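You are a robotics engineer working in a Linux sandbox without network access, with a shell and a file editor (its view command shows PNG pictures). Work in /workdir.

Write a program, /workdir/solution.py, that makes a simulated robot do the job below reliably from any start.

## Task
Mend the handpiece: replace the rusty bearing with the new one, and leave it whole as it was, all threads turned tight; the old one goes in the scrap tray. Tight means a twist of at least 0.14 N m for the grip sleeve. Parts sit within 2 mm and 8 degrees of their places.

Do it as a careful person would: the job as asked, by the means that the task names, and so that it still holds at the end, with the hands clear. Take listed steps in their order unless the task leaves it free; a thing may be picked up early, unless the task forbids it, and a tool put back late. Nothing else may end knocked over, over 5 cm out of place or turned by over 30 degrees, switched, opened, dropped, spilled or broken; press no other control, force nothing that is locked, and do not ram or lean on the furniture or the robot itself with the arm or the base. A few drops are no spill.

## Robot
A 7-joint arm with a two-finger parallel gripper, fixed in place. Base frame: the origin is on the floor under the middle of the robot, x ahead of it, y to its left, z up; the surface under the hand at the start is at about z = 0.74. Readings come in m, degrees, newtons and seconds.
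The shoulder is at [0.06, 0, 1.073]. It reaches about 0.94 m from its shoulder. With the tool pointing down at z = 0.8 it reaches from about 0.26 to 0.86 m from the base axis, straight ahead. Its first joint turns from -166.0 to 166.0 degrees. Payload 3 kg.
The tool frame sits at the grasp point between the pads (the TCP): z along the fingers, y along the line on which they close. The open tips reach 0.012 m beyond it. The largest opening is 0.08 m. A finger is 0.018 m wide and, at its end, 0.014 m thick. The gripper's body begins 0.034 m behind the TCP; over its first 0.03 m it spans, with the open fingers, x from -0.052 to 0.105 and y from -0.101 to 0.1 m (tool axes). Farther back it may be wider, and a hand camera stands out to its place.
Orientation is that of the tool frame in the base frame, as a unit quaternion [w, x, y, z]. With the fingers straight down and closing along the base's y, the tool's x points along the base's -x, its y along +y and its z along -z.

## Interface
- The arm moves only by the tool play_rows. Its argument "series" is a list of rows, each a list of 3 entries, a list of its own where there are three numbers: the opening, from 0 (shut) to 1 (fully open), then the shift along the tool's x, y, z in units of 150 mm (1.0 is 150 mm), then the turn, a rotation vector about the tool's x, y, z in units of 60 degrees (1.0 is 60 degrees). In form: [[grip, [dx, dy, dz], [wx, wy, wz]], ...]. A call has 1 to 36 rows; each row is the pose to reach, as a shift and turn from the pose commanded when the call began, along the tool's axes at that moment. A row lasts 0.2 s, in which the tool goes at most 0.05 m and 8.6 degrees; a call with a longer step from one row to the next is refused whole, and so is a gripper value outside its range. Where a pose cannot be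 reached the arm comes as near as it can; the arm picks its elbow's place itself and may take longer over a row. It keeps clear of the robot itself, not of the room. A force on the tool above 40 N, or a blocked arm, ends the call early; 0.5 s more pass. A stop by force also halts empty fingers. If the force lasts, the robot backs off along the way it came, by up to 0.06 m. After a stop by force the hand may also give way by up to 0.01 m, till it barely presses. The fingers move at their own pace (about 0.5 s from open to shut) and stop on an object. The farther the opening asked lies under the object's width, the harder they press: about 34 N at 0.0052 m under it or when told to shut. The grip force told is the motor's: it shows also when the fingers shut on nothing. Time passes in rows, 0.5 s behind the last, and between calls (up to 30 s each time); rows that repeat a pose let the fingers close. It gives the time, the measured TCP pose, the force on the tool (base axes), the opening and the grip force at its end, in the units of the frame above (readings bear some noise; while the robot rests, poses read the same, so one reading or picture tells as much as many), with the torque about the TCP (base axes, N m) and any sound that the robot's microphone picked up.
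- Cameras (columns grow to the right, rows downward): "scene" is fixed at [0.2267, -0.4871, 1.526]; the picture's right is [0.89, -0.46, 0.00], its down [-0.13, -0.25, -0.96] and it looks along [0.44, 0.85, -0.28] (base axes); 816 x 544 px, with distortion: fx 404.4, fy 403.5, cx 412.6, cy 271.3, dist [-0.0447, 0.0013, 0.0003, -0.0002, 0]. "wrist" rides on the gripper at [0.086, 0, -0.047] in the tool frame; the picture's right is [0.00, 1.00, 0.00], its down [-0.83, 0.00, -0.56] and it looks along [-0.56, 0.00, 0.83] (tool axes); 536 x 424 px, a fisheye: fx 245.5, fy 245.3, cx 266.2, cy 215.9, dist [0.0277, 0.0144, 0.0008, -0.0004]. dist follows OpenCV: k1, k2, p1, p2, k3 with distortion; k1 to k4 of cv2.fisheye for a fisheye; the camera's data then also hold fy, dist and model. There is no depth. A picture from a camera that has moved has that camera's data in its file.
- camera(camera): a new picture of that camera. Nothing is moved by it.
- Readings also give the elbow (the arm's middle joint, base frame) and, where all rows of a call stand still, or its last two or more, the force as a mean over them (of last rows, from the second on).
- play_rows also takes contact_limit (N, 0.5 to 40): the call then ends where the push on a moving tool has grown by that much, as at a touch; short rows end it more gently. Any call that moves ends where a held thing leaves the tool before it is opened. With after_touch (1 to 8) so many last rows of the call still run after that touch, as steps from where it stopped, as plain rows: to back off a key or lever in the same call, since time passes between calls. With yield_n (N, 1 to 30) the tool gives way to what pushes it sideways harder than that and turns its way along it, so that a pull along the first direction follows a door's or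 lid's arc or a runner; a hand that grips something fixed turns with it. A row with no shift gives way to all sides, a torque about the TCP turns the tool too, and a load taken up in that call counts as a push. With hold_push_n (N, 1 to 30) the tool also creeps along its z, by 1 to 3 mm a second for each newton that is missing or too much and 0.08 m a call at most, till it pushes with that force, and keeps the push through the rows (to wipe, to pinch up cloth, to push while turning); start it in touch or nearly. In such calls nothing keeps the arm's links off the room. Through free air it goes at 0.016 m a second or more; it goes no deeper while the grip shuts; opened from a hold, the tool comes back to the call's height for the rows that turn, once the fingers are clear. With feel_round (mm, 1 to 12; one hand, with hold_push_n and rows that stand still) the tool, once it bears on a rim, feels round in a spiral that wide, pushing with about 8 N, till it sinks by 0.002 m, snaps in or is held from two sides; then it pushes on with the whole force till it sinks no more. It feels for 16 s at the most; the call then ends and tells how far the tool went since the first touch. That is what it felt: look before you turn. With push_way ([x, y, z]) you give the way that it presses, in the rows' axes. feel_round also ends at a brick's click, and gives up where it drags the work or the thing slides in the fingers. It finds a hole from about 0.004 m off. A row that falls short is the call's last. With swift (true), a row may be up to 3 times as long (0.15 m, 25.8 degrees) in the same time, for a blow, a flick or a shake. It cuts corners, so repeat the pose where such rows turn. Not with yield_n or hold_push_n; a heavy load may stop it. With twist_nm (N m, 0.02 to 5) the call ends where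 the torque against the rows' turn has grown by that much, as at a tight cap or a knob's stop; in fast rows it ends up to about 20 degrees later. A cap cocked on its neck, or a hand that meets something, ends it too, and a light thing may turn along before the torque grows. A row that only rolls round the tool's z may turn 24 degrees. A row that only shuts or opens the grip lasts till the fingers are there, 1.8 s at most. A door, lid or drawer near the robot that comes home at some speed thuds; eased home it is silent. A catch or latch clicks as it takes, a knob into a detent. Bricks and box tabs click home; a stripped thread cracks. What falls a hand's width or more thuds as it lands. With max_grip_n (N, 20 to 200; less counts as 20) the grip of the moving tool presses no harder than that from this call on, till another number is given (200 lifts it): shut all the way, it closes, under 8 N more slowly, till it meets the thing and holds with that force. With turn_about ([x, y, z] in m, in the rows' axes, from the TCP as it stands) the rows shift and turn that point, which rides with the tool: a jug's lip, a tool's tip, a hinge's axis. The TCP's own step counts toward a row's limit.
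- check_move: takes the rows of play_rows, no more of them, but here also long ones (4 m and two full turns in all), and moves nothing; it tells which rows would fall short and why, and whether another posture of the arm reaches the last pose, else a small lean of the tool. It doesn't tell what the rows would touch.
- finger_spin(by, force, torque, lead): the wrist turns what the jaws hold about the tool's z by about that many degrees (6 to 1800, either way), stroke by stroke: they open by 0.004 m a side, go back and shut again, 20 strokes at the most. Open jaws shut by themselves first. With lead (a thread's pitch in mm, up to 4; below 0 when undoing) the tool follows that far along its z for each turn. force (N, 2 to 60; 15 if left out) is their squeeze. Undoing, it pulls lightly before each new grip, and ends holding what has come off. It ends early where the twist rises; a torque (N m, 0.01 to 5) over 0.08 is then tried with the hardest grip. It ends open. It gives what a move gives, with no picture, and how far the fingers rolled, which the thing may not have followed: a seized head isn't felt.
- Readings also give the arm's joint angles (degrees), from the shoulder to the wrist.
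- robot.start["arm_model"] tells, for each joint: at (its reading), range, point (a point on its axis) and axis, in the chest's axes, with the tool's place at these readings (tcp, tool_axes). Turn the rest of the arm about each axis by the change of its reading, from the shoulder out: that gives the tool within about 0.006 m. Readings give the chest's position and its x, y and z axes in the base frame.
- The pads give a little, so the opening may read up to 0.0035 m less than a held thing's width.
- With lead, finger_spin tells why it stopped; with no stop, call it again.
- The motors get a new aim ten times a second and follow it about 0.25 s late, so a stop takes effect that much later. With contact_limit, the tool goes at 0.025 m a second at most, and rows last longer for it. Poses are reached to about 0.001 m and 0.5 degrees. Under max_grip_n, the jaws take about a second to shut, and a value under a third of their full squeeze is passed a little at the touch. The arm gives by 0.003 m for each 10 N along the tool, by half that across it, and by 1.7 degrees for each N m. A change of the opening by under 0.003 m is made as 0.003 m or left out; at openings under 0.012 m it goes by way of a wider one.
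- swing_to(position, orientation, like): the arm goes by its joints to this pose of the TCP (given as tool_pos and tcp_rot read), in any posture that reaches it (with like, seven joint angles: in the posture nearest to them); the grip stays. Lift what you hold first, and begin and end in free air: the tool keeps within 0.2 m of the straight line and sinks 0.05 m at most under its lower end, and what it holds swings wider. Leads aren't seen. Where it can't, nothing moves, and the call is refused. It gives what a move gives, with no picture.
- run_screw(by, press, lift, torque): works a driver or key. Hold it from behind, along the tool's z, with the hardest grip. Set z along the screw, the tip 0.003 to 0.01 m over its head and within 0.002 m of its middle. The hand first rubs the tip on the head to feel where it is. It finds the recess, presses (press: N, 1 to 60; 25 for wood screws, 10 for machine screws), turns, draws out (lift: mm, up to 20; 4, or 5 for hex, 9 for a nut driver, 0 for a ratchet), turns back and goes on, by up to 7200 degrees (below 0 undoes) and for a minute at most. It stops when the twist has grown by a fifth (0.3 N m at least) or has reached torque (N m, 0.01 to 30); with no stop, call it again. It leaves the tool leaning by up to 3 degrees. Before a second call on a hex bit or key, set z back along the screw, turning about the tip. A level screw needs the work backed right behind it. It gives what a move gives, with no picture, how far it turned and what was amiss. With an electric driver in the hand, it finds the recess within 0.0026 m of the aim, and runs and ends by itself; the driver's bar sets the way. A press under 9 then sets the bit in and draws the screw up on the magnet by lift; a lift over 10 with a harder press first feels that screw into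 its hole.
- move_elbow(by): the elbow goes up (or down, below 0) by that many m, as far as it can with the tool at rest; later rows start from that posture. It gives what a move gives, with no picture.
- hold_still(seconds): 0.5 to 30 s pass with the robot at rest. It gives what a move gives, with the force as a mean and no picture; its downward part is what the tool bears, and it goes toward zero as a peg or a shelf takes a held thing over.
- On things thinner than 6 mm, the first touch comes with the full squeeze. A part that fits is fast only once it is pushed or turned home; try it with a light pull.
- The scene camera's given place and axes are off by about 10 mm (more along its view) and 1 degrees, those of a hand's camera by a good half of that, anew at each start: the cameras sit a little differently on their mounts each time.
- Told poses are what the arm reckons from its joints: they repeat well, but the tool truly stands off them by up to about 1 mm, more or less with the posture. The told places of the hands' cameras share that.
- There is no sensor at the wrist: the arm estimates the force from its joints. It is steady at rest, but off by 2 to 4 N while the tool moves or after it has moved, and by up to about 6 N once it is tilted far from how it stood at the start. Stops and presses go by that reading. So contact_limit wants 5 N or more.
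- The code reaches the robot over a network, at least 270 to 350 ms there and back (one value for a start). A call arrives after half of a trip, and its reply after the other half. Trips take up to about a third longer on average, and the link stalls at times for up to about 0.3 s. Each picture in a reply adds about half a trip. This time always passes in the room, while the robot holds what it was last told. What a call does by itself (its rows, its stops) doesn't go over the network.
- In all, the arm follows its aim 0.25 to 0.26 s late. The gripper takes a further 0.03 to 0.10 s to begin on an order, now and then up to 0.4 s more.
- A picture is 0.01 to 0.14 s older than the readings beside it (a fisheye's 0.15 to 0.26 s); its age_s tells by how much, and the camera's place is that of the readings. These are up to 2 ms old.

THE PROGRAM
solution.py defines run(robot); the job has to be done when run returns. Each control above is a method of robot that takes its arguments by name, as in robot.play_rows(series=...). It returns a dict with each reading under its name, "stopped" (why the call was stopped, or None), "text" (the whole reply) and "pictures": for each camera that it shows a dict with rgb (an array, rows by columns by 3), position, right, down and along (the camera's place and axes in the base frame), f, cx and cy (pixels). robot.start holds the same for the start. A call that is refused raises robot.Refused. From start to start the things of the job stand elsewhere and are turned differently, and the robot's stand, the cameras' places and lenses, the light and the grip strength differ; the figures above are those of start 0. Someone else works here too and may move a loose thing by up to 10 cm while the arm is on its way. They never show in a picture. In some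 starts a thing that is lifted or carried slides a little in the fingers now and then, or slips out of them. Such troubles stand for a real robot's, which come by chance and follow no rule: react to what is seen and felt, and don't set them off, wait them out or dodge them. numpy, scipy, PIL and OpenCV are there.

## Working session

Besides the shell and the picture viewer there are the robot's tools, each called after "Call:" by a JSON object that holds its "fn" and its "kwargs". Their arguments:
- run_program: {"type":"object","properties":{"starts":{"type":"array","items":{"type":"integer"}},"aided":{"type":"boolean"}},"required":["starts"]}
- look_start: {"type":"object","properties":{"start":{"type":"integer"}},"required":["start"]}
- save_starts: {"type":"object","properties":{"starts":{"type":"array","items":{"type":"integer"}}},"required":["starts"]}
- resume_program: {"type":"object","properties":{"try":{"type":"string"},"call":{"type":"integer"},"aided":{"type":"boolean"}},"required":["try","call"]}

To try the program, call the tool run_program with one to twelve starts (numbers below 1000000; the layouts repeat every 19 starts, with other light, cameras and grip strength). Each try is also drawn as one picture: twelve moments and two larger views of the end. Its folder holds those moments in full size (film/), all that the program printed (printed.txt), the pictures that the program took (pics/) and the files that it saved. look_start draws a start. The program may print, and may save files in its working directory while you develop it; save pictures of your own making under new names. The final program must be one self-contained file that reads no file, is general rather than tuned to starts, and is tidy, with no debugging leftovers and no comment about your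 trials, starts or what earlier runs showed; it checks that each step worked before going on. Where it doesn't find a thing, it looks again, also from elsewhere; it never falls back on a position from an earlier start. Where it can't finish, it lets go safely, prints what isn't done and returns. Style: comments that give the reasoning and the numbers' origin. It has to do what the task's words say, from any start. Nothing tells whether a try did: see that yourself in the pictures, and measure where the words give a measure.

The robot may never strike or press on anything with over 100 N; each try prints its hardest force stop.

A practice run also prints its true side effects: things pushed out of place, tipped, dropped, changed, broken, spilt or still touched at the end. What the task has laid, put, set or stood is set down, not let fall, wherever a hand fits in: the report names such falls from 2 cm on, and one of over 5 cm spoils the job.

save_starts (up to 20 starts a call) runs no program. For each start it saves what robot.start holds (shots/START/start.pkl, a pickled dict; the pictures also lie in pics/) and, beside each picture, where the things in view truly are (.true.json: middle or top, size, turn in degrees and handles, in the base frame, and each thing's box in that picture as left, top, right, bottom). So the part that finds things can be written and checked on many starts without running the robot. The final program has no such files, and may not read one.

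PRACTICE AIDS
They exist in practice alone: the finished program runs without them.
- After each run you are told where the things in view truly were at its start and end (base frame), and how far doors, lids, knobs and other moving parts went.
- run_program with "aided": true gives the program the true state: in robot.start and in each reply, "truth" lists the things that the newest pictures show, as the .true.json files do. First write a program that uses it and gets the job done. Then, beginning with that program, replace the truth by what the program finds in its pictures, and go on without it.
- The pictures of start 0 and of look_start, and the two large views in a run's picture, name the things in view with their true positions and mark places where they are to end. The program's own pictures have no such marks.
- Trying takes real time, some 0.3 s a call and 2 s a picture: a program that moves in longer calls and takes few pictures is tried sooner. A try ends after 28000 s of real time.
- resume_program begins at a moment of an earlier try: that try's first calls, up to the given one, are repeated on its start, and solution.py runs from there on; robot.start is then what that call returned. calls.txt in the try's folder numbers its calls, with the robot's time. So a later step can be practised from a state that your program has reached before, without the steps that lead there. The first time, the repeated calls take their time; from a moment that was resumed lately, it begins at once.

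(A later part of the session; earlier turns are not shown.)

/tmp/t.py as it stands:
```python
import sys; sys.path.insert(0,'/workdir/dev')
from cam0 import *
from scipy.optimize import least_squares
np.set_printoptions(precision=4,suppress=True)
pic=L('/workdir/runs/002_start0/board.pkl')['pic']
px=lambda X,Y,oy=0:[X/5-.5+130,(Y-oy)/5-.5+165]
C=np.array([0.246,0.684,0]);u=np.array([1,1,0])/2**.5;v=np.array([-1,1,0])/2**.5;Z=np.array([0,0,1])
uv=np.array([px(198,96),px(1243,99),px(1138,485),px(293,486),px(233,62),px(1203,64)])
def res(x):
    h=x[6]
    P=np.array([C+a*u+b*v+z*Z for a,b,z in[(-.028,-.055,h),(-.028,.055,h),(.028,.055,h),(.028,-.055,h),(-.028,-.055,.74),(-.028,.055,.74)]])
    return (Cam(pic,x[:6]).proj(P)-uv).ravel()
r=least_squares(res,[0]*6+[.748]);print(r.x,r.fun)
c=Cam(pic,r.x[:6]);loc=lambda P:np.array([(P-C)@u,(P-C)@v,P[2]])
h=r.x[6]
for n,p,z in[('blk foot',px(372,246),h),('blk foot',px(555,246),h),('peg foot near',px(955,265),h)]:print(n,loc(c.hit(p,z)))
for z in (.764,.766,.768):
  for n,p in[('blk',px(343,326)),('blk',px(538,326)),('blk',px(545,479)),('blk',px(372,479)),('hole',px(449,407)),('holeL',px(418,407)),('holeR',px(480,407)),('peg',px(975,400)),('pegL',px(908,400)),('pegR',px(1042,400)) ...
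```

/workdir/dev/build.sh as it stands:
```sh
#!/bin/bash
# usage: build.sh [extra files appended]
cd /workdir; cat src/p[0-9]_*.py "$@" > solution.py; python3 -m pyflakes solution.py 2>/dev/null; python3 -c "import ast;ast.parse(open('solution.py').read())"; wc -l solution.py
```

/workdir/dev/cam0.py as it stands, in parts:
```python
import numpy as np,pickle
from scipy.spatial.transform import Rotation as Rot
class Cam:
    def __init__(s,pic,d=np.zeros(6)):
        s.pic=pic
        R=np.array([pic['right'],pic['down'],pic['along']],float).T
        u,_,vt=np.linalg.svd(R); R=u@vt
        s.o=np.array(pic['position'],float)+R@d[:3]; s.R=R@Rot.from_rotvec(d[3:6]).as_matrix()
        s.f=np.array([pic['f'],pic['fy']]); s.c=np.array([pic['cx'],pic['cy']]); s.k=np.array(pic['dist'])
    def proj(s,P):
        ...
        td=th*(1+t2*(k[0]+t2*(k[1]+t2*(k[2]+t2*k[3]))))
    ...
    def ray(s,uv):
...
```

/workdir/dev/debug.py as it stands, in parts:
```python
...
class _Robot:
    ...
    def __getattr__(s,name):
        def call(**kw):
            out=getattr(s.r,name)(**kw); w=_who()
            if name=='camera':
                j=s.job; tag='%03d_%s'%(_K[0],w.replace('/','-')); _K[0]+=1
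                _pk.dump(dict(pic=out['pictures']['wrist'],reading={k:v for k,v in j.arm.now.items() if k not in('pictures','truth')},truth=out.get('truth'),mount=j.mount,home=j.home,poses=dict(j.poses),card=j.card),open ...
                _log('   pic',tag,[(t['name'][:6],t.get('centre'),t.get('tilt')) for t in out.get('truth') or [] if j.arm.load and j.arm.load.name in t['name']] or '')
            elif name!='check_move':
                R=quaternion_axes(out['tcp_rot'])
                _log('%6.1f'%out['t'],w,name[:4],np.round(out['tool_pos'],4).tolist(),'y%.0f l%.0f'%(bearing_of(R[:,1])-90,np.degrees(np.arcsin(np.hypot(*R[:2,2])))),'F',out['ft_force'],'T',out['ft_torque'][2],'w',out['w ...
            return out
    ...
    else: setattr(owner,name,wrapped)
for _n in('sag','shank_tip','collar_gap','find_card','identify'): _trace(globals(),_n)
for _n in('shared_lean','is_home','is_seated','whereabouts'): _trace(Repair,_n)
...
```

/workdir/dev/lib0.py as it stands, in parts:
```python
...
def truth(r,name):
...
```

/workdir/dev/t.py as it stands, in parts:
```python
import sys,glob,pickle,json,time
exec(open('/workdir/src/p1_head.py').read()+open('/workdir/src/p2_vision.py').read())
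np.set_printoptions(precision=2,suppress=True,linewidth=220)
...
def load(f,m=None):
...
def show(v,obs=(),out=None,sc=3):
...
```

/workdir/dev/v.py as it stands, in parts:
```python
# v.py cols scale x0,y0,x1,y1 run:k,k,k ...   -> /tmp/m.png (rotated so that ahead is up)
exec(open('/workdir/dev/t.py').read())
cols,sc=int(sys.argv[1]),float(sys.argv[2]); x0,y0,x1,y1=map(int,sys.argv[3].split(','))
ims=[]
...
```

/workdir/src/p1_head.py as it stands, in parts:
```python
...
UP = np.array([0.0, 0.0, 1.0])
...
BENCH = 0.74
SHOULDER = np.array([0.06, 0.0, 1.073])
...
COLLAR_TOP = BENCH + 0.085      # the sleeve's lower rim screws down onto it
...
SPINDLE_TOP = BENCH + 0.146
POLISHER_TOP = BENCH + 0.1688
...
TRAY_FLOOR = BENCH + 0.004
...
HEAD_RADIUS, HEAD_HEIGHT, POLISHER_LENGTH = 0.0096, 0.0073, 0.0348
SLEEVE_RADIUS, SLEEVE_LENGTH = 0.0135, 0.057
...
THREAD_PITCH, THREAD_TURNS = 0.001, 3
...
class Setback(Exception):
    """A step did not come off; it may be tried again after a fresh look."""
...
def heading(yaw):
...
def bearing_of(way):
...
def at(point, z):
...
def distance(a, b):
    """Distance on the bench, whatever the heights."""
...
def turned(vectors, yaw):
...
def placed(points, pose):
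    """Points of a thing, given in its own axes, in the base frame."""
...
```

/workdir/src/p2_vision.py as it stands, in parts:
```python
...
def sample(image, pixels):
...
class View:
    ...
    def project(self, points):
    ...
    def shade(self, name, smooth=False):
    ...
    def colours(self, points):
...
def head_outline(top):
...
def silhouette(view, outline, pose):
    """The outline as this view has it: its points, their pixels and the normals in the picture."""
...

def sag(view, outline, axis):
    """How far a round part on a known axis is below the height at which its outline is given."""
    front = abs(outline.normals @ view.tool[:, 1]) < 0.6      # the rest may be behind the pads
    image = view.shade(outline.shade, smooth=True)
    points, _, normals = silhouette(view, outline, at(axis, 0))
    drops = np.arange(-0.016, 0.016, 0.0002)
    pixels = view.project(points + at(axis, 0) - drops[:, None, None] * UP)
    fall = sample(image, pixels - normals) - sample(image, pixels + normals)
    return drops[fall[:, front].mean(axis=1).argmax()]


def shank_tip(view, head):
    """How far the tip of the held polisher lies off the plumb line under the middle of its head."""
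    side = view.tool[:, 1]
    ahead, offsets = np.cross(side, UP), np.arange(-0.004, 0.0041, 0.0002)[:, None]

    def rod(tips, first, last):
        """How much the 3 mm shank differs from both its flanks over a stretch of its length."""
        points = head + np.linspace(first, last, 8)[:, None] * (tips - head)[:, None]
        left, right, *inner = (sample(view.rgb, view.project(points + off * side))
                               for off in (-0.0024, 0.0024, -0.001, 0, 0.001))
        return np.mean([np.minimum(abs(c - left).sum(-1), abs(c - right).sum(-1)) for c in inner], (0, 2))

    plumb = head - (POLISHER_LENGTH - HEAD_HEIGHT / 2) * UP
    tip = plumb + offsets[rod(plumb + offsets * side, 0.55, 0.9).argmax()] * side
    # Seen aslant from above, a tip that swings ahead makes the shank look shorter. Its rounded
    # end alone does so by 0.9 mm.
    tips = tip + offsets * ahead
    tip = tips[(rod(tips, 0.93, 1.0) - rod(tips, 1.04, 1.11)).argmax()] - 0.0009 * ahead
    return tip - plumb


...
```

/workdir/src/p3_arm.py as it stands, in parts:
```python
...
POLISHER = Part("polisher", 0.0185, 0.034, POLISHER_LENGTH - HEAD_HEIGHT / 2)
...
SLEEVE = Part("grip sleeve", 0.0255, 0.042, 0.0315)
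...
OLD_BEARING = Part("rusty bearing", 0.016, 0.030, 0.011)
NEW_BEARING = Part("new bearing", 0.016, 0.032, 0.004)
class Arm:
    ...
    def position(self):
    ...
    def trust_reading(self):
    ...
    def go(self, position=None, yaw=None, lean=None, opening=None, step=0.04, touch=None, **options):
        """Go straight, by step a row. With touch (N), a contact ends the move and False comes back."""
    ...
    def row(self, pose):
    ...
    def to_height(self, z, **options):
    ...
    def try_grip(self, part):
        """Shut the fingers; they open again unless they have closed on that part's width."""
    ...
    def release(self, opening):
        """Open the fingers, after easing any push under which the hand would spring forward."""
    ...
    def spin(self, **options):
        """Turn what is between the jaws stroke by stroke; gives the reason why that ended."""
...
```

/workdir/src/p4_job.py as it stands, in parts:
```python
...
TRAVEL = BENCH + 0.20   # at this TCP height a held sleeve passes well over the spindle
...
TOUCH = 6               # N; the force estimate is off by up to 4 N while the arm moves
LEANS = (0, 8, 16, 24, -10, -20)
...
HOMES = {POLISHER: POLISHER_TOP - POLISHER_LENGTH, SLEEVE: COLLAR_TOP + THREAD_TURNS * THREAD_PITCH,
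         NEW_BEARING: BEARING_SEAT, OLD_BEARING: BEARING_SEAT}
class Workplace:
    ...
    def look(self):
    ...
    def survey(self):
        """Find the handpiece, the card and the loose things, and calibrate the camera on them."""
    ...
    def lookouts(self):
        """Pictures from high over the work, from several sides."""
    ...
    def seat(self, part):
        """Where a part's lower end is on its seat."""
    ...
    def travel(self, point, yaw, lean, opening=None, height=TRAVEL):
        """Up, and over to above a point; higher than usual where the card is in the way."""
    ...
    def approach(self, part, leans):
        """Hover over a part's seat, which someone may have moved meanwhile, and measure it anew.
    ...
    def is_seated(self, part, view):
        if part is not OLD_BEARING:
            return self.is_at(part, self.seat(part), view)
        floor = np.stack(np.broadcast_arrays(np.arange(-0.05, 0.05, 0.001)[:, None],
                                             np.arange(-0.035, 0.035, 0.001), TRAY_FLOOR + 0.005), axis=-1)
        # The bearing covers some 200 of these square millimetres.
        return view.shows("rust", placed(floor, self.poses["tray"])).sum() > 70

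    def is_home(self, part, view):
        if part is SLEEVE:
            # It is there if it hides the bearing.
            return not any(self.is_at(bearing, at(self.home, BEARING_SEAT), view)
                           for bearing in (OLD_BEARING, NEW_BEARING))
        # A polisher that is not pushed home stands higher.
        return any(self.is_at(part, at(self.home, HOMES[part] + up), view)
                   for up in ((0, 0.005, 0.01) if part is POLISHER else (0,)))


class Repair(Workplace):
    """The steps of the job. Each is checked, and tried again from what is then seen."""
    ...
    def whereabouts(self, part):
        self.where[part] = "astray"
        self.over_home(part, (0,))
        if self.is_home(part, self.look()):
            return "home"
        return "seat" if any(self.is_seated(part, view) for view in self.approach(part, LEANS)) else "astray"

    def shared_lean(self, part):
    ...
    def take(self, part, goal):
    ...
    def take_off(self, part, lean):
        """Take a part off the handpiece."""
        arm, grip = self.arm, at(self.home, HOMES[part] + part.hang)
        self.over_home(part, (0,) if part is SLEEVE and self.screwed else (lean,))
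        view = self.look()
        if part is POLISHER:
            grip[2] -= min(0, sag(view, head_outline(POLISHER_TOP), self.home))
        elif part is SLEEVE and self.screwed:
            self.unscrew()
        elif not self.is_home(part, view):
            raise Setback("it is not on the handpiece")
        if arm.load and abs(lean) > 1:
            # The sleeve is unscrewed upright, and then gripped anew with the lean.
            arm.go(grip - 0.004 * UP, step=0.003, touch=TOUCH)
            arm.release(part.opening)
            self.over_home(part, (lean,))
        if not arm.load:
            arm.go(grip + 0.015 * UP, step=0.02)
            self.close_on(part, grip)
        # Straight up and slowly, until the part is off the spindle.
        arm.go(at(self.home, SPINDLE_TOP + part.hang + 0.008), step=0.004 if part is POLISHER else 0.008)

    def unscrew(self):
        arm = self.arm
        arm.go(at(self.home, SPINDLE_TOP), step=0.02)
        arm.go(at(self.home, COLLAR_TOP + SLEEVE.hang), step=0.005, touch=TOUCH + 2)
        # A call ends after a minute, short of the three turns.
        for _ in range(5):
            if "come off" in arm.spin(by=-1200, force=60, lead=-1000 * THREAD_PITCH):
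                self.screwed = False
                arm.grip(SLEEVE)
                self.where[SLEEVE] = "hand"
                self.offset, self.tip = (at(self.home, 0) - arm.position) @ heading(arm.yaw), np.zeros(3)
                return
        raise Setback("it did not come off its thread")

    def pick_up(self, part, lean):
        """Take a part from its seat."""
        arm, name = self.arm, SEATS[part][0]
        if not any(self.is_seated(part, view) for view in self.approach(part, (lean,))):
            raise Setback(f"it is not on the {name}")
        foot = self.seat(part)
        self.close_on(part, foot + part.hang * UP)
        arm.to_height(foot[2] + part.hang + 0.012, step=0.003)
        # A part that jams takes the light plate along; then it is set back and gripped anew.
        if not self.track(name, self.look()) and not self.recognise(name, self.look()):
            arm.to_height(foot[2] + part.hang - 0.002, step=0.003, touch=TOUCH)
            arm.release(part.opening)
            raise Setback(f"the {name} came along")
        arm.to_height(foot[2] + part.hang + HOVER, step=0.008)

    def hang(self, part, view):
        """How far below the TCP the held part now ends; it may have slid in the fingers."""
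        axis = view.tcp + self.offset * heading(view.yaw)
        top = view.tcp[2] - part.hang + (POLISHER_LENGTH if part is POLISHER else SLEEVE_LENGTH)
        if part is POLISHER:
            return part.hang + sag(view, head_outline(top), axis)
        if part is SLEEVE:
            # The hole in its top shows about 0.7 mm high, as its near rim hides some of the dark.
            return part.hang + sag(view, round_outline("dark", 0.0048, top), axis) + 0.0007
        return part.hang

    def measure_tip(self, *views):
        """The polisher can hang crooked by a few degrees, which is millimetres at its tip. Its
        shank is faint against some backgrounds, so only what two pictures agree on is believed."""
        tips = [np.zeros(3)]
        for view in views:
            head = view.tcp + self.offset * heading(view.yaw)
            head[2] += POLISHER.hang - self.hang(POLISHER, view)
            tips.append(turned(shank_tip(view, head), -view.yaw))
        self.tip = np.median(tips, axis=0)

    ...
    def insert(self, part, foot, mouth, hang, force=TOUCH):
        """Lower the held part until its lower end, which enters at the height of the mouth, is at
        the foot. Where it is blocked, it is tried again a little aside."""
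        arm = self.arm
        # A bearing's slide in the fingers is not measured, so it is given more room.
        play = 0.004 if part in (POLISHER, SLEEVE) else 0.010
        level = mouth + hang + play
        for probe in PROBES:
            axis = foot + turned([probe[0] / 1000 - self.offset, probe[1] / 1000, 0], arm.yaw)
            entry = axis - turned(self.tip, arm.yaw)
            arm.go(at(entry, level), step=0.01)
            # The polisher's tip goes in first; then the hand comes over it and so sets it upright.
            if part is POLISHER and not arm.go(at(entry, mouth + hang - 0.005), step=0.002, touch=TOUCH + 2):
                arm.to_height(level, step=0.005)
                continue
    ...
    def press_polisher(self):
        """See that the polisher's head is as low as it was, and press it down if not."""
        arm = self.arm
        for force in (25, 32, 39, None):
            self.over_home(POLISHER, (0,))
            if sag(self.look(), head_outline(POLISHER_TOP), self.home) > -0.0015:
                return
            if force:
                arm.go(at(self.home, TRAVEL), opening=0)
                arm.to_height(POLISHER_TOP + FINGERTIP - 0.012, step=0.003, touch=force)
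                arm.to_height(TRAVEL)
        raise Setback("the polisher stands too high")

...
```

```bash
cd /workdir && for r in runs/016_* runs/019_*; do echo "$r pol: $(grep -B0 -A1 '> sag' $r/log.txt | grep -B1 shank_tip | grep sag | awk '{printf "%.1f ", $4*1000}') newb: $(awk '/is_seated \[.new bearing/{f=1} f&&/fit\/insert/{printf "%s ", $6} /is_home \[.new/{f=0}' $r/log.txt | tr -d '],' | cut -c1-60) scrap: $(grep 'bring/scrap play' $r/log.txt | sed -n 2p | awk '{print $6,$8}')"; done; grep -c "track" runs/01[69]_*/log.txt | tr '\n' ' '; grep -h "track" runs/019_*/log.txt | cut -c1-150 | head -20
```

```text
runs/016_start13 pol: -0.0 0.4 -0.0 -0.0  newb: 0.9001 0.8616  scrap: 
runs/016_start18 pol: -0.0 0.6 0.8 0.8  newb: 0.9001 0.8625  scrap: 
runs/016_start2 pol: -0.0 -0.4  newb:  scrap: 
runs/016_start3 pol: -0.0 -0.2 0.2 0.4  newb: 0.8998 0.862  scrap: 
runs/016_start4 pol: 0.4 0.8  newb: 0.8999 0.8621  scrap: 
runs/016_start5 pol: -0.0 -0.2 -0.0 0.6  newb: 0.8996 0.8617  scrap: 
runs/019_start19 pol: -0.2 -0.6 0.4 0.4  newb: 0.8996 0.8618  scrap: 0.7562] l0
runs/019_start20 pol: -0.0 -0.6 0.2 0.4  newb: 0.9001 0.8621  scrap: 0.7563] l0
runs/019_start21 pol: 0.4 -0.0 -0.2 -0.2  newb: 0.8993 0.8616  scrap: 0.7584] l20
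runs/019_start22 pol: -0.0 -0.2 1.0 0.8  newb: 0.9004 0.8611  scrap: 0.7562] l0
runs/019_start23 pol: 0.6 -0.2 -0.2 -0.2  newb: 0.8996 0.8625  scrap: 0.757] l8
runs/019_start26 pol: -0.0 -0.2 -0.0 -0.2  newb: 0.8997 0.8617  scrap: 0.756] l0
runs/019_start32 pol: -0.0 -1.0 0.4 0.6  newb: 0.8995 0.8621  scrap: 0.7554] l0
runs/019_start37 pol: -0.2 -0.2 -0.6 -0.6  newb: 0.9002 0.8608  scrap: 0.7581] l11
runs/016_start13/log.txt:4 runs/016_start18/log.txt:1 runs/016_start2/log.txt:2 runs/016_start3/log.txt:6 runs/016_start4/log.txt:5 runs/016_start5/log.txt:7 runs/019_start19/log.txt:3 runs/019_start20/log.txt:1 runs/019_start21/log.txt:5 runs/019_start22/log.txt:0 runs/019_start23/log.txt:0 runs/019_start26/log.txt:3 runs/019_start32/log.txt:4 runs/019_start37/log.txt:2      > track tray True [  0.5214   0.527  130.6817] [  0.5243   0.5303 133.5235] 0.71
     > track tray True [  0.5243   0.5303 133.5235] [  0.5206   0.5271 130.8286] 1.0
     > track tray True [  0.5201   0.5266 131.0315] [  0.5211   0.5277 130.8408] 0.91
     > track tray True [  0.6333   0.4297 135.5226] [  0.6347   0.4307 137.2102] 1.0
     > track holder True [ 7.615000e-01 -1.319000e-01  2.747412e+02] [ 7.588000e-01 -1.314000e-01  2.741864e+02] 0.93
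     > track tray True [ 9.09100e-01 -4.13000e-02  8.65115e+01] [ 9.11800e-01 -4.17000e-02  9.10646e+01] 0.84
     > track holder True [ 7.588000e-01 -1.314000e-01  2.741864e+02] [ 7.616000e-01 -1.318000e-01  2.747638e+02] 0.93
     > track tray True [ 9.11800e-01 -4.17000e-02  9.10646e+01] [ 9.09400e-01 -4.07000e-02  8.60647e+01] 0.7
     > track tray False [ 9.08200e-01 -4.15000e-02  8.65273e+01] [ 9.13300e-01 -4.04000e-02  9.21472e+01] 0.95
     > track tray True [ 0.6343 -0.1713 92.9302] [ 0.6336 -0.1697 93.0044] 0.5
     > track tray True [ 0.6335 -0.1687 93.2569] [ 0.6348 -0.1706 93.0045] 1.0
     > track tray True [ 0.6339 -0.1717 92.8026] [ 0.6345 -0.1692 93.7602] 0.61
     > track holder True [ 5.680000e-01 -1.034000e-01  2.862785e+02] [ 5.659000e-01 -1.046000e-01  2.854398e+02] 0.93
     > track tray True [ 7.0410e-01 -3.0000e-02  7.4726e+01] [ 7.03100e-01 -3.19000e-02  7.41769e+01] 0.82
     > track holder True [ 5.659000e-01 -1.046000e-01  2.854398e+02] [ 5.683000e-01 -1.036000e-01  2.861021e+02] 0.93
     > track tray True [ 7.03100e-01 -3.19000e-02  7.41769e+01] [ 7.04000e-01 -2.97000e-02  7.45206e+01] 0.73
     > track tray True [ 0.5423  0.6299 98.4933] [ 0.5412  0.6288 98.3403] 0.58
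     > track tray True [ 0.5412  0.6288 98.3403] [ 0.5423  0.6304 98.4895] 1.0
```

```bash
cd /workdir && cat > dev/ed.py <<'E'
class F:
    def __init__(f,name): f.p='/workdir/src/'+name; f.s=open(f.p).read()
    def rep(f,a,b):
        assert f.s.count(a)==1,(f.s.count(a),a)
        f.s=f.s.replace(a,b); return f
    def between(f,a,b,new):
        assert f.s.count(a)==1,(f.s.count(a),a)
        i=f.s.index(a); j=f.s.index(b,i) if b else len(f.s); f.s=f.s[:i]+new+f.s[j:]; return f
    def __enter__(f): return f
    def __exit__(f,t,*a):
        if t is None: open(f.p,'w').write(f.s)
E
python3 - <<'E'
import sys; sys.path.insert(0,'/workdir/dev')
from ed import F
with F('p2_vision.py') as f:
    f.between('def sag(view','def shank_tip','''def head_sag(view, top):
    """How far the top of the polisher's head is below a point."""
    outline, drops = head_outline(top[2]), np.arange(-0.016, 0.016, 0.0002)
    front = abs(outline.normals @ view.tool[:, 1]) < 0.6      # the rest may be behind the pads
    image = view.shade("green", smooth=True)
    points, _, normals = silhouette(view, outline, at(top, 0))
    pixels = view.project(points + at(top, 0) - drops[:, None, None] * UP)
    fall = sample(image, pixels - normals) - sample(image, pixels + normals)
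    return drops[fall[:, front].mean(axis=1).argmax()]


def sleeve_sag(view, foot):
    """How far the sleeve's lower end is below a point, by the edges that its two rims make."""
    facing = heading(bearing_of(view.eye - foot) + np.arange(-40, 41, 10))
    rims = foot + np.vstack([0.0125 * facing, SLEEVE_LENGTH * UP - 0.0075 * facing])
    drops = np.arange(-0.005, 0.018, 0.0002)
    above, below = (view.colours(rims - (drops + half)[:, None, None] * UP) for half in (-0.0008, 0.0008))
    return drops[np.sqrt(abs(above - below).sum(axis=-1)).mean(axis=1).argmax()]


''')
with F('p4_job.py') as f:
    f.between("        floor = np.stack(np.broadcast_arrays(np.arange(-0.05","    def is_home",'''        floor = np.stack(np.broadcast_arrays(np.arange(-0.046, 0.047, 0.001)[:, None],
                                             np.arange(-0.031, 0.032, 0.001), TRAY_FLOOR + 0.005), axis=-1)
        # Seen from above, the bearing takes the red out of some 200 of these square millimetres.
        red, green, _ = view.colours(placed(floor, self.poses["tray"])).T
        return 80 < np.sum(red - green < np.median(red - green) / 2) < 500

''')
    f.rep('''        return "seat" if any(self.is_seated(part, view) for view in self.approach(part, LEANS)) else "astray"
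''','''        return "seat" if self.is_seated(part, self.approach(part, LEANS)[0]) else "astray"
''')
    f.rep("grip[2] -= min(0, sag(view, head_outline(POLISHER_TOP), self.home))","grip[2] -= min(0, head_sag(view, at(self.home, POLISHER_TOP)))")
    f.rep("if sag(self.look(), head_outline(POLISHER_TOP), self.home) > -0.0015:","if head_sag(self.look(), at(self.home, POLISHER_TOP)) > -0.0015:")
    f.between("        axis = view.tcp + self.offset * heading(view.yaw)\n        top","    def measure_tip",'''        foot = view.tcp + self.offset * heading(view.yaw) - part.hang * UP
        if part is POLISHER:
            return part.hang + head_sag(view, foot + POLISHER_LENGTH * UP)
        return part.hang + (sleeve_sag(view, foot) if part is SLEEVE else 0)

''')
    f.rep('''        # A bearing's slide in the fingers is not measured, so it is given more room.
        play = 0.004 if part in (POLISHER, SLEEVE) else 0.010
''','''        # How well its height is known; a bearing's slide in the fingers is not measured.
        play = {POLISHER: 0.004, SLEEVE: 0.006}.get(part, 0.010)
''')
    f.between("    def unscrew(self):","    def pick_up",'''    def unscrew(self):
        """Turn the sleeve back until a light pull lifts it; ends holding it."""
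        arm = self.arm
        arm.go(at(self.home, SPINDLE_TOP), step=0.02)
        arm.go(at(self.home, COLLAR_TOP + SLEEVE.hang), step=0.005, touch=TOUCH + 2)
        # One call manages a little less than the three turns.
        for turn in (950, 250, 250, 250, 400, 400, 950):
            arm.spin(by=-turn, force=60, lead=-1000 * THREAD_PITCH)
            if turn < 950 and arm.try_grip(SLEEVE):
                start = arm.position[2]
                if arm.to_height(start + 0.008, step=0.002, touch=TOUCH + 2) and arm.position[2] > start + 0.006:
                    self.screwed, self.where[SLEEVE] = False, "hand"
                    self.offset, self.tip = (at(self.home, 0) - arm.position) @ heading(arm.yaw), np.zeros(3)
                    return
                arm.release(SLEEVE.opening)
            arm.go(at(self.home, HOMES[SLEEVE] + SLEEVE.hang), opening=SLEEVE.opening, step=0.005, touch=TOUCH + 2)
        raise Setback("it did not come off its thread")

''')
E
sed -i "s/for _n in('sag',/for _n in('head_sag','sleeve_sag',/" dev/debug.py
cat > dev/x3.py <<'E'

# ---- dev: drop every part somewhere on its way, then photograph
def _plain_run(robot):
    rng=np.random.default_rng(int(abs(robot.start['pictures']['wrist']['f'])*1e3)%100000)
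    j=Repair(robot); j.survey(); arm=j.arm
    for part in (POLISHER,SLEEVE,OLD_BEARING,NEW_BEARING):
        j.take(part,'seat'); arm.to_height(TRAVEL)
        goal=at(j.home if part is NEW_BEARING else j.seat(part),TRAVEL)
        a=np.r_[arm.aim,arm.yaw,arm.lean]; b=np.r_[goal,arm.yaw,arm.lean]; n=int(distance(a,b)/0.03)+1
        rows=[arm.row(p) for p in np.linspace(a,b,n+1)[1:]]+[arm.row(b)]; k=rng.integers(1,n+1)
        for r in rows[k:]: r[0]=0.6
        arm.now=robot.play_rows(series=rows); arm.load=None; arm.trust_reading(); arm.opening=0.048; j.where[part]='astray'
    T={}
    for v in j.lookouts():
        for t in robot.truth or []: T[t['name']]=t
    for part in (POLISHER,SLEEVE,OLD_BEARING,NEW_BEARING):
        t=[t for n,t in T.items() if part.name in n]
        if not t: print(part.name,'unseen'); continue
        t=t[0]; c=np.array(t['centre']); print(part.name,np.round(turned(c-at(j.home,BENCH),-j.home[2]),3),t['tilt'])
        if c[2]<0.7 or distance(c,SHOULDER)>0.8: continue
        for turn in (0,60):
            try: j.travel(c,j.home[2]+turn,0,height=TRAVEL); j.look()
            except Setback as e: print(e)
E
python3 - <<'E'
s=open('/workdir/dev/debug.py').read()
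s=s.replace("j=s.job; tag=","s.truth=out.get('truth'); j=s.job; tag=")
open('/workdir/dev/debug.py','w').write(s)
E
dev/build.sh dev/debug.py dev/x3.py
```

```text
1209 solution.py
```

Call:
{"fn": "run_program", "kwargs": {"starts": [0,1,6,7,9,13], "aided": true}}

```text
start 0: the program ran to its end; ended at 228 s after 81 calls; force stops 0; side effects: motor worn was dropped, not set down; picture: runs/020_start0/film.png
truly, at the start (base frame, m): new bearing middle [0.417, 0.454, 0.765], turned -42.0 degrees; grip sleeve middle [0.359, 0.571, 0.853], turned -45.0 degrees; rubber polisher middle [0.359, 0.571, 0.892], turned -45.0 degrees; scrap tray top [0.52, 0.527, 0.744], turned -49.0 degrees; parts board middle [0.246, 0.684, 0.754], turned -45.0 degrees; bearing holder middle [0.435, 0.438, 0.753], turned -42.0 degrees
truly, at the end (base frame, m): new bearing middle [0.274, 0.754, 0.743], turned 60.0 degrees; grip sleeve middle [0.303, 0.62, 0.753], turned 55.0 degrees; rubber polisher middle [0.234, 0.672, 0.756], turned -139.0 degrees; rusty bearing middle [0.406, 0.519, 0.743], turned -56.0 degrees; scrap tray top [0.52, 0.527, 0.744], turned -49.0 degrees; parts board middle [0.246, 0.685, 0.754], turned -45.0 degrees; leaflet middle [0.539, 0.733, 0.873], turned -45.0 degrees; o-rings box middle [0.389, 1.068, 0.755], turned -52.0 degrees; scrap tray middle [0.52, 0.527, 0.751], turned -49.0 degrees; bearing holder middle [0.435, 0.44, 0.753], turned -43.0 degrees
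polisher [-0.019  0.16   0.016] 72
grip sleeve [-0.006  0.074  0.013] 96
rusty bearing [-0.004 -0.07   0.003] 0
new bearing [0.068 0.19  0.003] 180

start 1: the program ran to its end; ended at 141 s after 30 calls; force stops 0; side effects: none; picture: runs/020_start1/film.png
truly, at the start (base frame, m): new bearing middle [0.541, 0.376, 0.765], turned -38.0 degrees; grip sleeve middle [0.43, 0.501, 0.853], turned -45.0 degrees; rubber polisher middle [0.43, 0.501, 0.892], turned -45.0 degrees; scrap tray top [0.634, 0.432, 0.744], turned -43.0 degrees; parts board middle [0.317, 0.614, 0.754], turned -45.0 degrees
truly, at the end (base frame, m): new bearing middle [0.541, 0.376, 0.765], turned -38.0 degrees; grip sleeve middle [0.43, 0.501, 0.857], turned 6.0 degrees; rubber polisher middle [0.253, 0.584, 0.746], turned 58.0 degrees; scrap tray top [0.634, 0.432, 0.744], turned -43.0 degrees; parts board middle [0.317, 0.614, 0.754], turned -45.0 degrees; bearing holder middle [0.56, 0.362, 0.753], turned -38.0 degrees; leaflet middle [0.602, 0.688, 0.873], turned -44.0 degrees; scrap tray middle [0.634, 0.432, 0.751], turned -43.0 degrees
Traceback (most recent call last):
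  File "solution.py", line 1184, in run
    try: _plain_run(r)
         ~~~~~~~~~~^^^
  File "solution.py", line 1193, in _plain_run
    j.take(part,'seat'); arm.to_height(TRAVEL)
    ~~~~~~^^^^^^^^^^^^^
  File "solution.py", line 905, in take
    self.take_off(part, lean)
    ~~~~~~~~~~~~~^^^^^^^^^^^^
  File "solution.py", line 929, in take_off
    arm.go(at(self.home, SPINDLE_TOP + part.hang + 0.008), step=0.004 if part is POLISHER else 0.008)
    ~~~~~~^^^^^^^^^^^^^^^^^^^^^^^^^^^^^^^^^^^^^^^^^^^^^^^^^^^^^^^^^^^^^^^^^^^^^^^^^^^^^^^^^^^^^^^^^^^
  File "solution.py", line 508, in go
    self.check_load()
    ~~~~~~~~~~~~~~~^^
  File "solution.py", line 489, in check_load
    raise Dropped(f"the {part.name} slipped out of the fingers")
<run_path>.Dropped: the grip sleeve slipped out of the fingers

start 6: the program ran to its end; ended at 199 s after 65 calls; force stops 0; side effects: motor worn was dropped, not set down; picture: runs/020_start6/film.png
truly, at the start (base frame, m): grip sleeve middle [0.501, 0.571, 0.853], turned -45.0 degrees; rubber polisher middle [0.501, 0.571, 0.892], turned -45.0 degrees; scrap tray top [0.406, 0.474, 0.744], turned -129.0 degrees
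truly, at the end (base frame, m): 
polisher unseen
grip sleeve unseen
rusty bearing unseen
new bearing unseen

start 7: the program ran to its end; ended at 228 s after 82 calls; force stops 0; side effects: motor worn was dropped, not set down; picture: runs/020_start7/film.png
truly, at the start (base frame, m): new bearing middle [0.51, -0.037, 0.765], turned -62.0 degrees; grip sleeve middle [0.608, 0.0, 0.853], turned -90.0 degrees; rubber polisher middle [0.608, 0.0, 0.892], turned -90.0 degrees; scrap tray top [0.635, -0.171, 0.744], turned -87.0 degrees; bearing holder middle [0.521, -0.059, 0.753], turned -62.0 degrees; scrap tray middle [0.635, -0.171, 0.751], turned -87.0 degrees
truly, at the end (base frame, m): new bearing middle [0.745, 0.106, 0.748], turned -85.0 degrees; grip sleeve middle [0.481, -0.08, 0.753], turned -13.0 degrees; rubber polisher middle [0.543, 0.204, 0.75], turned 88.0 degrees; rusty bearing middle [0.624, -0.107, 0.743], turned -90.0 degrees; scrap tray top [0.635, -0.171, 0.744], turned -87.0 degrees; leaflet middle [0.857, -0.085, 0.873], turned -87.0 degrees; parts board middle [0.608, 0.16, 0.754], turned -90.0 degrees; bearing holder middle [0.521, -0.059, 0.753], turned -62.0 degrees; scrap tray middle [0.635, -0.171, 0.751], turned -87.0 degrees; o-rings box middle [0.98, 0.33, 0.755], turned -97.0 degrees
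polisher [-0.064  0.204  0.01 ] 90
grip sleeve [-0.126 -0.08   0.013] 96
rusty bearing [ 0.017 -0.107  0.003] 0
new bearing [0.138 0.106 0.008] 90

start 9: the program ran to its end; ended at 227 s after 81 calls; force stops 0; side effects: motor worn was dropped, not set down; picture: runs/020_start9/film.png
truly, at the start (base frame, m): new bearing middle [0.559, 0.43, 0.765], turned -68.0 degrees; grip sleeve middle [0.465, 0.536, 0.853], turned -45.0 degrees; rubber polisher middle [0.465, 0.536, 0.892], turned -45.0 degrees; scrap tray top [0.66, 0.462, 0.744], turned -45.0 degrees
truly, at the end (base frame, m): new bearing middle [0.465, 0.536, 0.861], turned -39.0 degrees; grip sleeve middle [0.436, 0.611, 0.753], turned -2.0 degrees; rubber polisher middle [0.354, 0.645, 0.767], turned 130.0 degrees; rusty bearing middle [0.594, 0.488, 0.743], turned -46.0 degrees; scrap tray top [0.66, 0.462, 0.744], turned -45.0 degrees; parts board middle [0.352, 0.649, 0.754], turned -45.0 degrees; bearing holder middle [0.568, 0.408, 0.753], turned -68.0 degrees; scrap tray middle [0.66, 0.462, 0.751], turned -45.0 degrees; leaflet middle [0.647, 0.777, 0.873], turned -60.0 degrees
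polisher [-0.001  0.155  0.027] 180
grip sleeve [0.033 0.073 0.013] 96
rusty bearing [ 0.058 -0.125  0.003] 0
new bearing [ 0.    -0.     0.121] 0

start 13: the program ran to its end; ended at 228 s after 81 calls; force stops 0; side effects: motor worn was dropped, not set down; picture: runs/020_start13/film.png
truly, at the start (base frame, m): new bearing middle [0.562, -0.079, 0.765], turned -74.0 degrees; grip sleeve middle [0.608, 0.0, 0.853], turned -90.0 degrees; rubber polisher middle [0.608, 0.0, 0.892], turned -90.0 degrees; scrap tray top [0.705, -0.028, 0.744], turned -105.0 degrees
truly, at the end (base frame, m): new bearing middle [0.541, 0.049, 0.743], turned 33.0 degrees; grip sleeve middle [0.61, 0.076, 0.753], turned 3.0 degrees; rubber polisher middle [0.639, 0.17, 0.752], turned 41.0 degrees; rusty bearing middle [0.715, -0.024, 0.752], turned -150.0 degrees; scrap tray top [0.706, -0.029, 0.744], turned -105.0 degrees; parts board middle [0.608, 0.161, 0.754], turned -90.0 degrees; bearing holder middle [0.569, -0.102, 0.753], turned -74.0 degrees; scrap tray middle [0.706, -0.029, 0.751], turned -105.0 degrees; leaflet middle [0.926, -0.051, 0.873], turned -94.0 degrees
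polisher [0.03  0.169 0.012] 51
grip sleeve [0.001 0.075 0.013] 94
rusty bearing [ 0.106 -0.025  0.012] 90
new bearing [-0.068  0.048  0.003] 180
```

```bash
cd /workdir && c() { sed 's/ play / /; s/, /,/g; s/  */ /g' | cut -c1-200; }; tail -9 runs/020_start1/log.txt | c; echo; grep -v "pic\|>" runs/020_start6/log.txt | tail -32 | c | cut -c1-130; python3 dev/v.py 3 1 0,0,536,424 020_start6:0,6,8,9,12,14
```

```text
 42.4 take/take_off/unscrew [0.4301,0.5015,0.8865] y45 l0 F [1.7,-0.6,1.2] T -0.02 w 0.0424 0.0 J3 -12 
 44.6 take/take_off/unscrew [0.4302,0.5013,0.8566] y45 l0 F [1.7,-1.4,0.2] T 0.14 w 0.0424 0.2 J3 -11 8 
 116.9 take_off/unscrew/spin fing [0.4301,0.5004,0.8604] y-85 l0 F [0.5,0.8,0.4] T 0.07 w 0.0406 0.0 J3 49 ['fingers rolled: -950.0']
 118.1 take/take_off/unscrew [0.4303,0.5004,0.8595] y-85 l0 F [1.3,0.2,-0.3] T 0.01 w 0.0406 0.2 J3 49 8 
 135.4 take_off/unscrew/spin fing [0.4308,0.5002,0.8653] y-85 l0 F [2.0,-1.0,0.0] T -0.03 w 0.0256 36.1 J3 51 it has come off its thread and is still held ['fingers rolled: -180.0']
 136.7 take_off/unscrew/try_grip [0.4305,0.5003,0.8651] y-85 l0 F [1.3,0.0,-1.1] T -0.11 w 0.0256 36.3 J3 51 
 138.5 take/take_off/unscrew [0.4305,0.4999,0.8733] y-85 l0 F [1.2,-1.4,0.4] T -0.09 w 0.0256 35.7 J3 51 8 
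 140.6 take/take_off [0.4299,0.501,0.9261] y-85 l0 F [1.5,0.4,-0.4] T -0.06 w 0.0 23.1 J3 56 row 8: the held thing left the tool; the commanded pose is n 
mount [-0.2 -0.6 10.1 -3.7 1.4 -2.4] home [ 0.43015307 0.50088753 44.87557825] {'board': array([ 0.31722302, 0.61401768,314.97005655]),'holder': array([ 0.56012467, 0.36163357,322.2327825 ]),'tray': a

 35.1 [0.4997,0.5729,0.9402] y45 l0 F [-0.1,-2.4,0.0] T -0.01 w 0.0184 34.7 J3 4 
 37.3 [0.4057,0.6652,0.9393] y45 l0 F [-0.1,-1.8,0.2] T -0.03 w 0.0484 0.0 J3 6 ['heard: thud']
 39.5 take_off/over_home/travel [0.5004,0.573,0.9409] y45 l0 F [1.8,-2.8,-0.1] T 0.02 w 0.0424 0.1 J3 5 
 41.6 take/take_off/unscrew [0.4999,0.5735,0.8863] y45 l0 F [0.8,-2.7,-1.5] T 0.11 w 0.0424 0.1 J3 5 
 43.8 take/take_off/unscrew [0.4996,0.573,0.8563] y45 l0 F [1.1,-2.4,-0.7] T 0.28 w 0.0424 0.0 J3 5 8 
 113.9 take_off/unscrew/spin fing [0.5005,0.5723,0.8597] y-95 l1 F [-0.2,-0.9,0.3] T 0.05 w 0.0408 0.1 J3 44 ['fingers rolled: -94
 115.1 take/take_off/unscrew [0.4996,0.5724,0.8598] y-95 l1 F [-0.7,-1.1,0.2] T 0.04 w 0.0408 0.1 J3 44 8 
 132.8 take_off/unscrew/spin fing [0.5007,0.5718,0.8656] y-95 l1 F [-0.5,-2.1,-2.5] T -0.1 w 0.0258 35.3 J3 45 it has come off its
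 134.0 take_off/unscrew/try_grip [0.5007,0.5718,0.8655] y-95 l1 F [-0.4,-2.1,-2.5] T -0.09 w 0.0258 35.1 J3 45 
 135.8 take/take_off/unscrew [0.5008,0.5715,0.873] y-95 l1 F [-0.5,-1.3,-3.1] T -0.14 w 0.0258 35.1 J3 45 8 
 138.2 take/take_off [0.4999,0.5725,0.9258] y-95 l1 F [-0.1,-1.7,-2.0] T -0.11 w 0.0258 35.0 J3 47 
 139.4 [0.4995,0.5725,0.9397] y-95 l1 F [-0.4,-1.6,-2.9] T 0.0 w 0.0258 35.0 J3 48 
 141.8 [0.3673,0.704,0.9395] y-95 l1 F [0.5,-2.8,-0.7] T 0.0 w 0.0478 0.1 J3 45 ['heard: thud']
 146.3 take_off/over_home/travel [0.4534,0.6194,0.94] y-236 l0 F [-0.3,-1.9,-3.2] T -0.04 w 0.0298 0.0 J3 24 
 149.3 take_off/over_home/travel [0.5007,0.5728,0.941] y46 l0 F [-0.8,-0.4,-1.3] T 0.1 w 0.0298 0.0 J3 11 
 151.3 take/take_off [0.5001,0.5728,0.8841] y46 l0 F [0.5,-1.8,-1.3] T 0.01 w 0.0298 0.0 J3 11 
 153.1 take/take_off/close_on [0.5006,0.5727,0.8693] y46 l0 F [1.2,-1.4,0.0] T 0.13 w 0.0298 0.0 J3 10 8 
 154.6 close_on/grip/try_grip [0.5006,0.5727,0.8694] y45 l0 F [0.9,-0.9,0.4] T 0.12 w 0.016 35.2 J3 10 
 156.6 take/take_off [0.5007,0.5727,0.9054] y45 l0 F [0.8,-2.2,-1.7] T -0.16 w 0.016 34.8 J3 11 
 157.8 [0.5003,0.573,0.9408] y45 l0 F [1.3,-1.5,-1.3] T 0.0 w 0.016 35.0 J3 11 
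 159.8 [0.4062,0.4743,0.9397] y45 l0 F [0.6,-1.7,-1.4] T 0.03 w 0.048 0.1 J3 14 ['heard: thud']
 170.1 close_on/grip/try_grip [0.6483,0.5033,0.7662] y5 l0 F [-1.9,-0.7,0.1] T 0.0 w 0.0158 34.6 J3 3 
 176.2 [0.6479,0.5026,0.9404] y5 l0 F [0.2,-1.5,-0.1] T -0.03 w 0.0158 35.1 J3 3 
 178.6 [0.4997,0.5723,0.9409] y5 l0 F [0.2,-1.8,-0.7] T 0.02 w 0.0478 0.1 J3 5 ['heard: thud']
 180.4 lookouts/travel [0.4997,0.5715,1.0194] y5 l0 F [-1.8,-0.9,1.2] T -0.16 w 0.0478 0.1 J3 6 
 182.4 lookouts/travel [0.4783,0.551,1.0197] y46 l0 F [-0.5,-1.4,-1.8] T -0.02 w 0.0478 0.1 J3 12 
 184.9 lookouts/travel [0.5777,0.4239,1.0197] y25 l0 F [0.0,-1.8,-0.6] T 0.04 w 0.0478 0.2 J3 6 
 188.3 lookouts/travel [0.3504,0.6496,1.0192] y65 l0 F [-0.1,-0.5,-2.5] T 0.0 w 0.0478 0.0 J3 19 
 190.9 lookouts/travel [0.3584,0.4299,1.0197] y45 l0 F [0.7,-1.1,-1.7] T 0.11 w 0.0478 0.1 J3 16 
 194.0 lookouts/travel [0.5488,0.4805,1.0195] y-255 l0 F [0.3,-0.4,-2.2] T 0.08 w 0.0478 0.1 J3 16 
 198.7 lookouts/travel [0.4072,0.6218,1.0199] y-15 l0 F [0.9,-2.8,-1.0] T 0.0 w 0.0478 0.0 J3 1 
mount [ 0.2 4.7 12.1 7.9 -0.8 -8.3] home [ 0.49953661 0.57252602 45.11128882] {'board': array([ 0.38610452, 0.68564287,314.9808276
```

View /workdir/runs/020_start6/film.png

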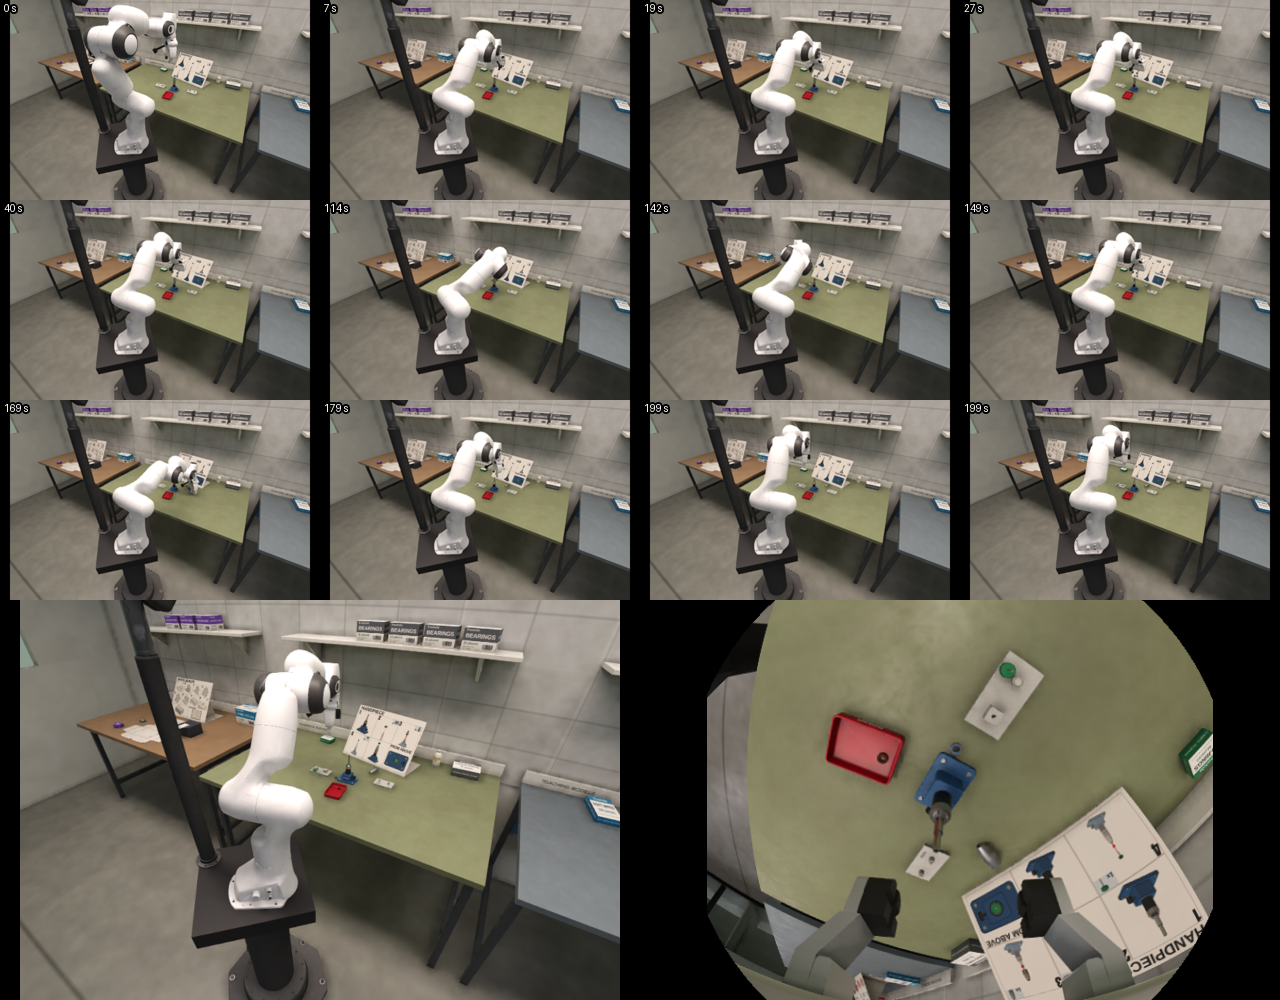

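```bash
cd /workdir && ls runs/020_start0/*.pkl | tail -14 | xargs -n1 basename | tr '\n' ' '; cat > /tmp/a.py <<'E'
exec(open('/workdir/dev/t.py').read())
names=['rubber polisher','grip sleeve','rusty bearing','new bearing']; rows=[]
for r in (0,7,9,13):
    fs=sorted(glob.glob(f'runs/020_start{r}/*.pkl'))[-8:]; ims=[]
    for k,f in enumerate(fs):
        v=load(f); t=v.truth.get(names[k//2]); c=np.array(t['centre']) if t else at(v.tcp,0.75)
        x,y=v.project(c).astype(int); im=np.pad(show(v,sc=1),((40,40),(40,40),(0,0)))[y:y+80,x:x+80][::-1,::-1]
        ims.append(cv2.resize(np.ascontiguousarray(im),None,fx=2.6,fy=2.6,interpolation=cv2.INTER_CUBIC))
    rows.append(np.hstack(ims))
cv2.imwrite('/tmp/m.png',np.vstack(rows))
E
python3 /tmp/a.py
```

```text
012_lookouts.pkl 013_lookouts.pkl 014_lookouts.pkl 015_lookouts.pkl 016_lookouts.pkl 017_lookouts.pkl 018_.pkl 019_.pkl 020_.pkl 021_.pkl 022_.pkl 023_.pkl 024_.pkl 025_.pkl 
```

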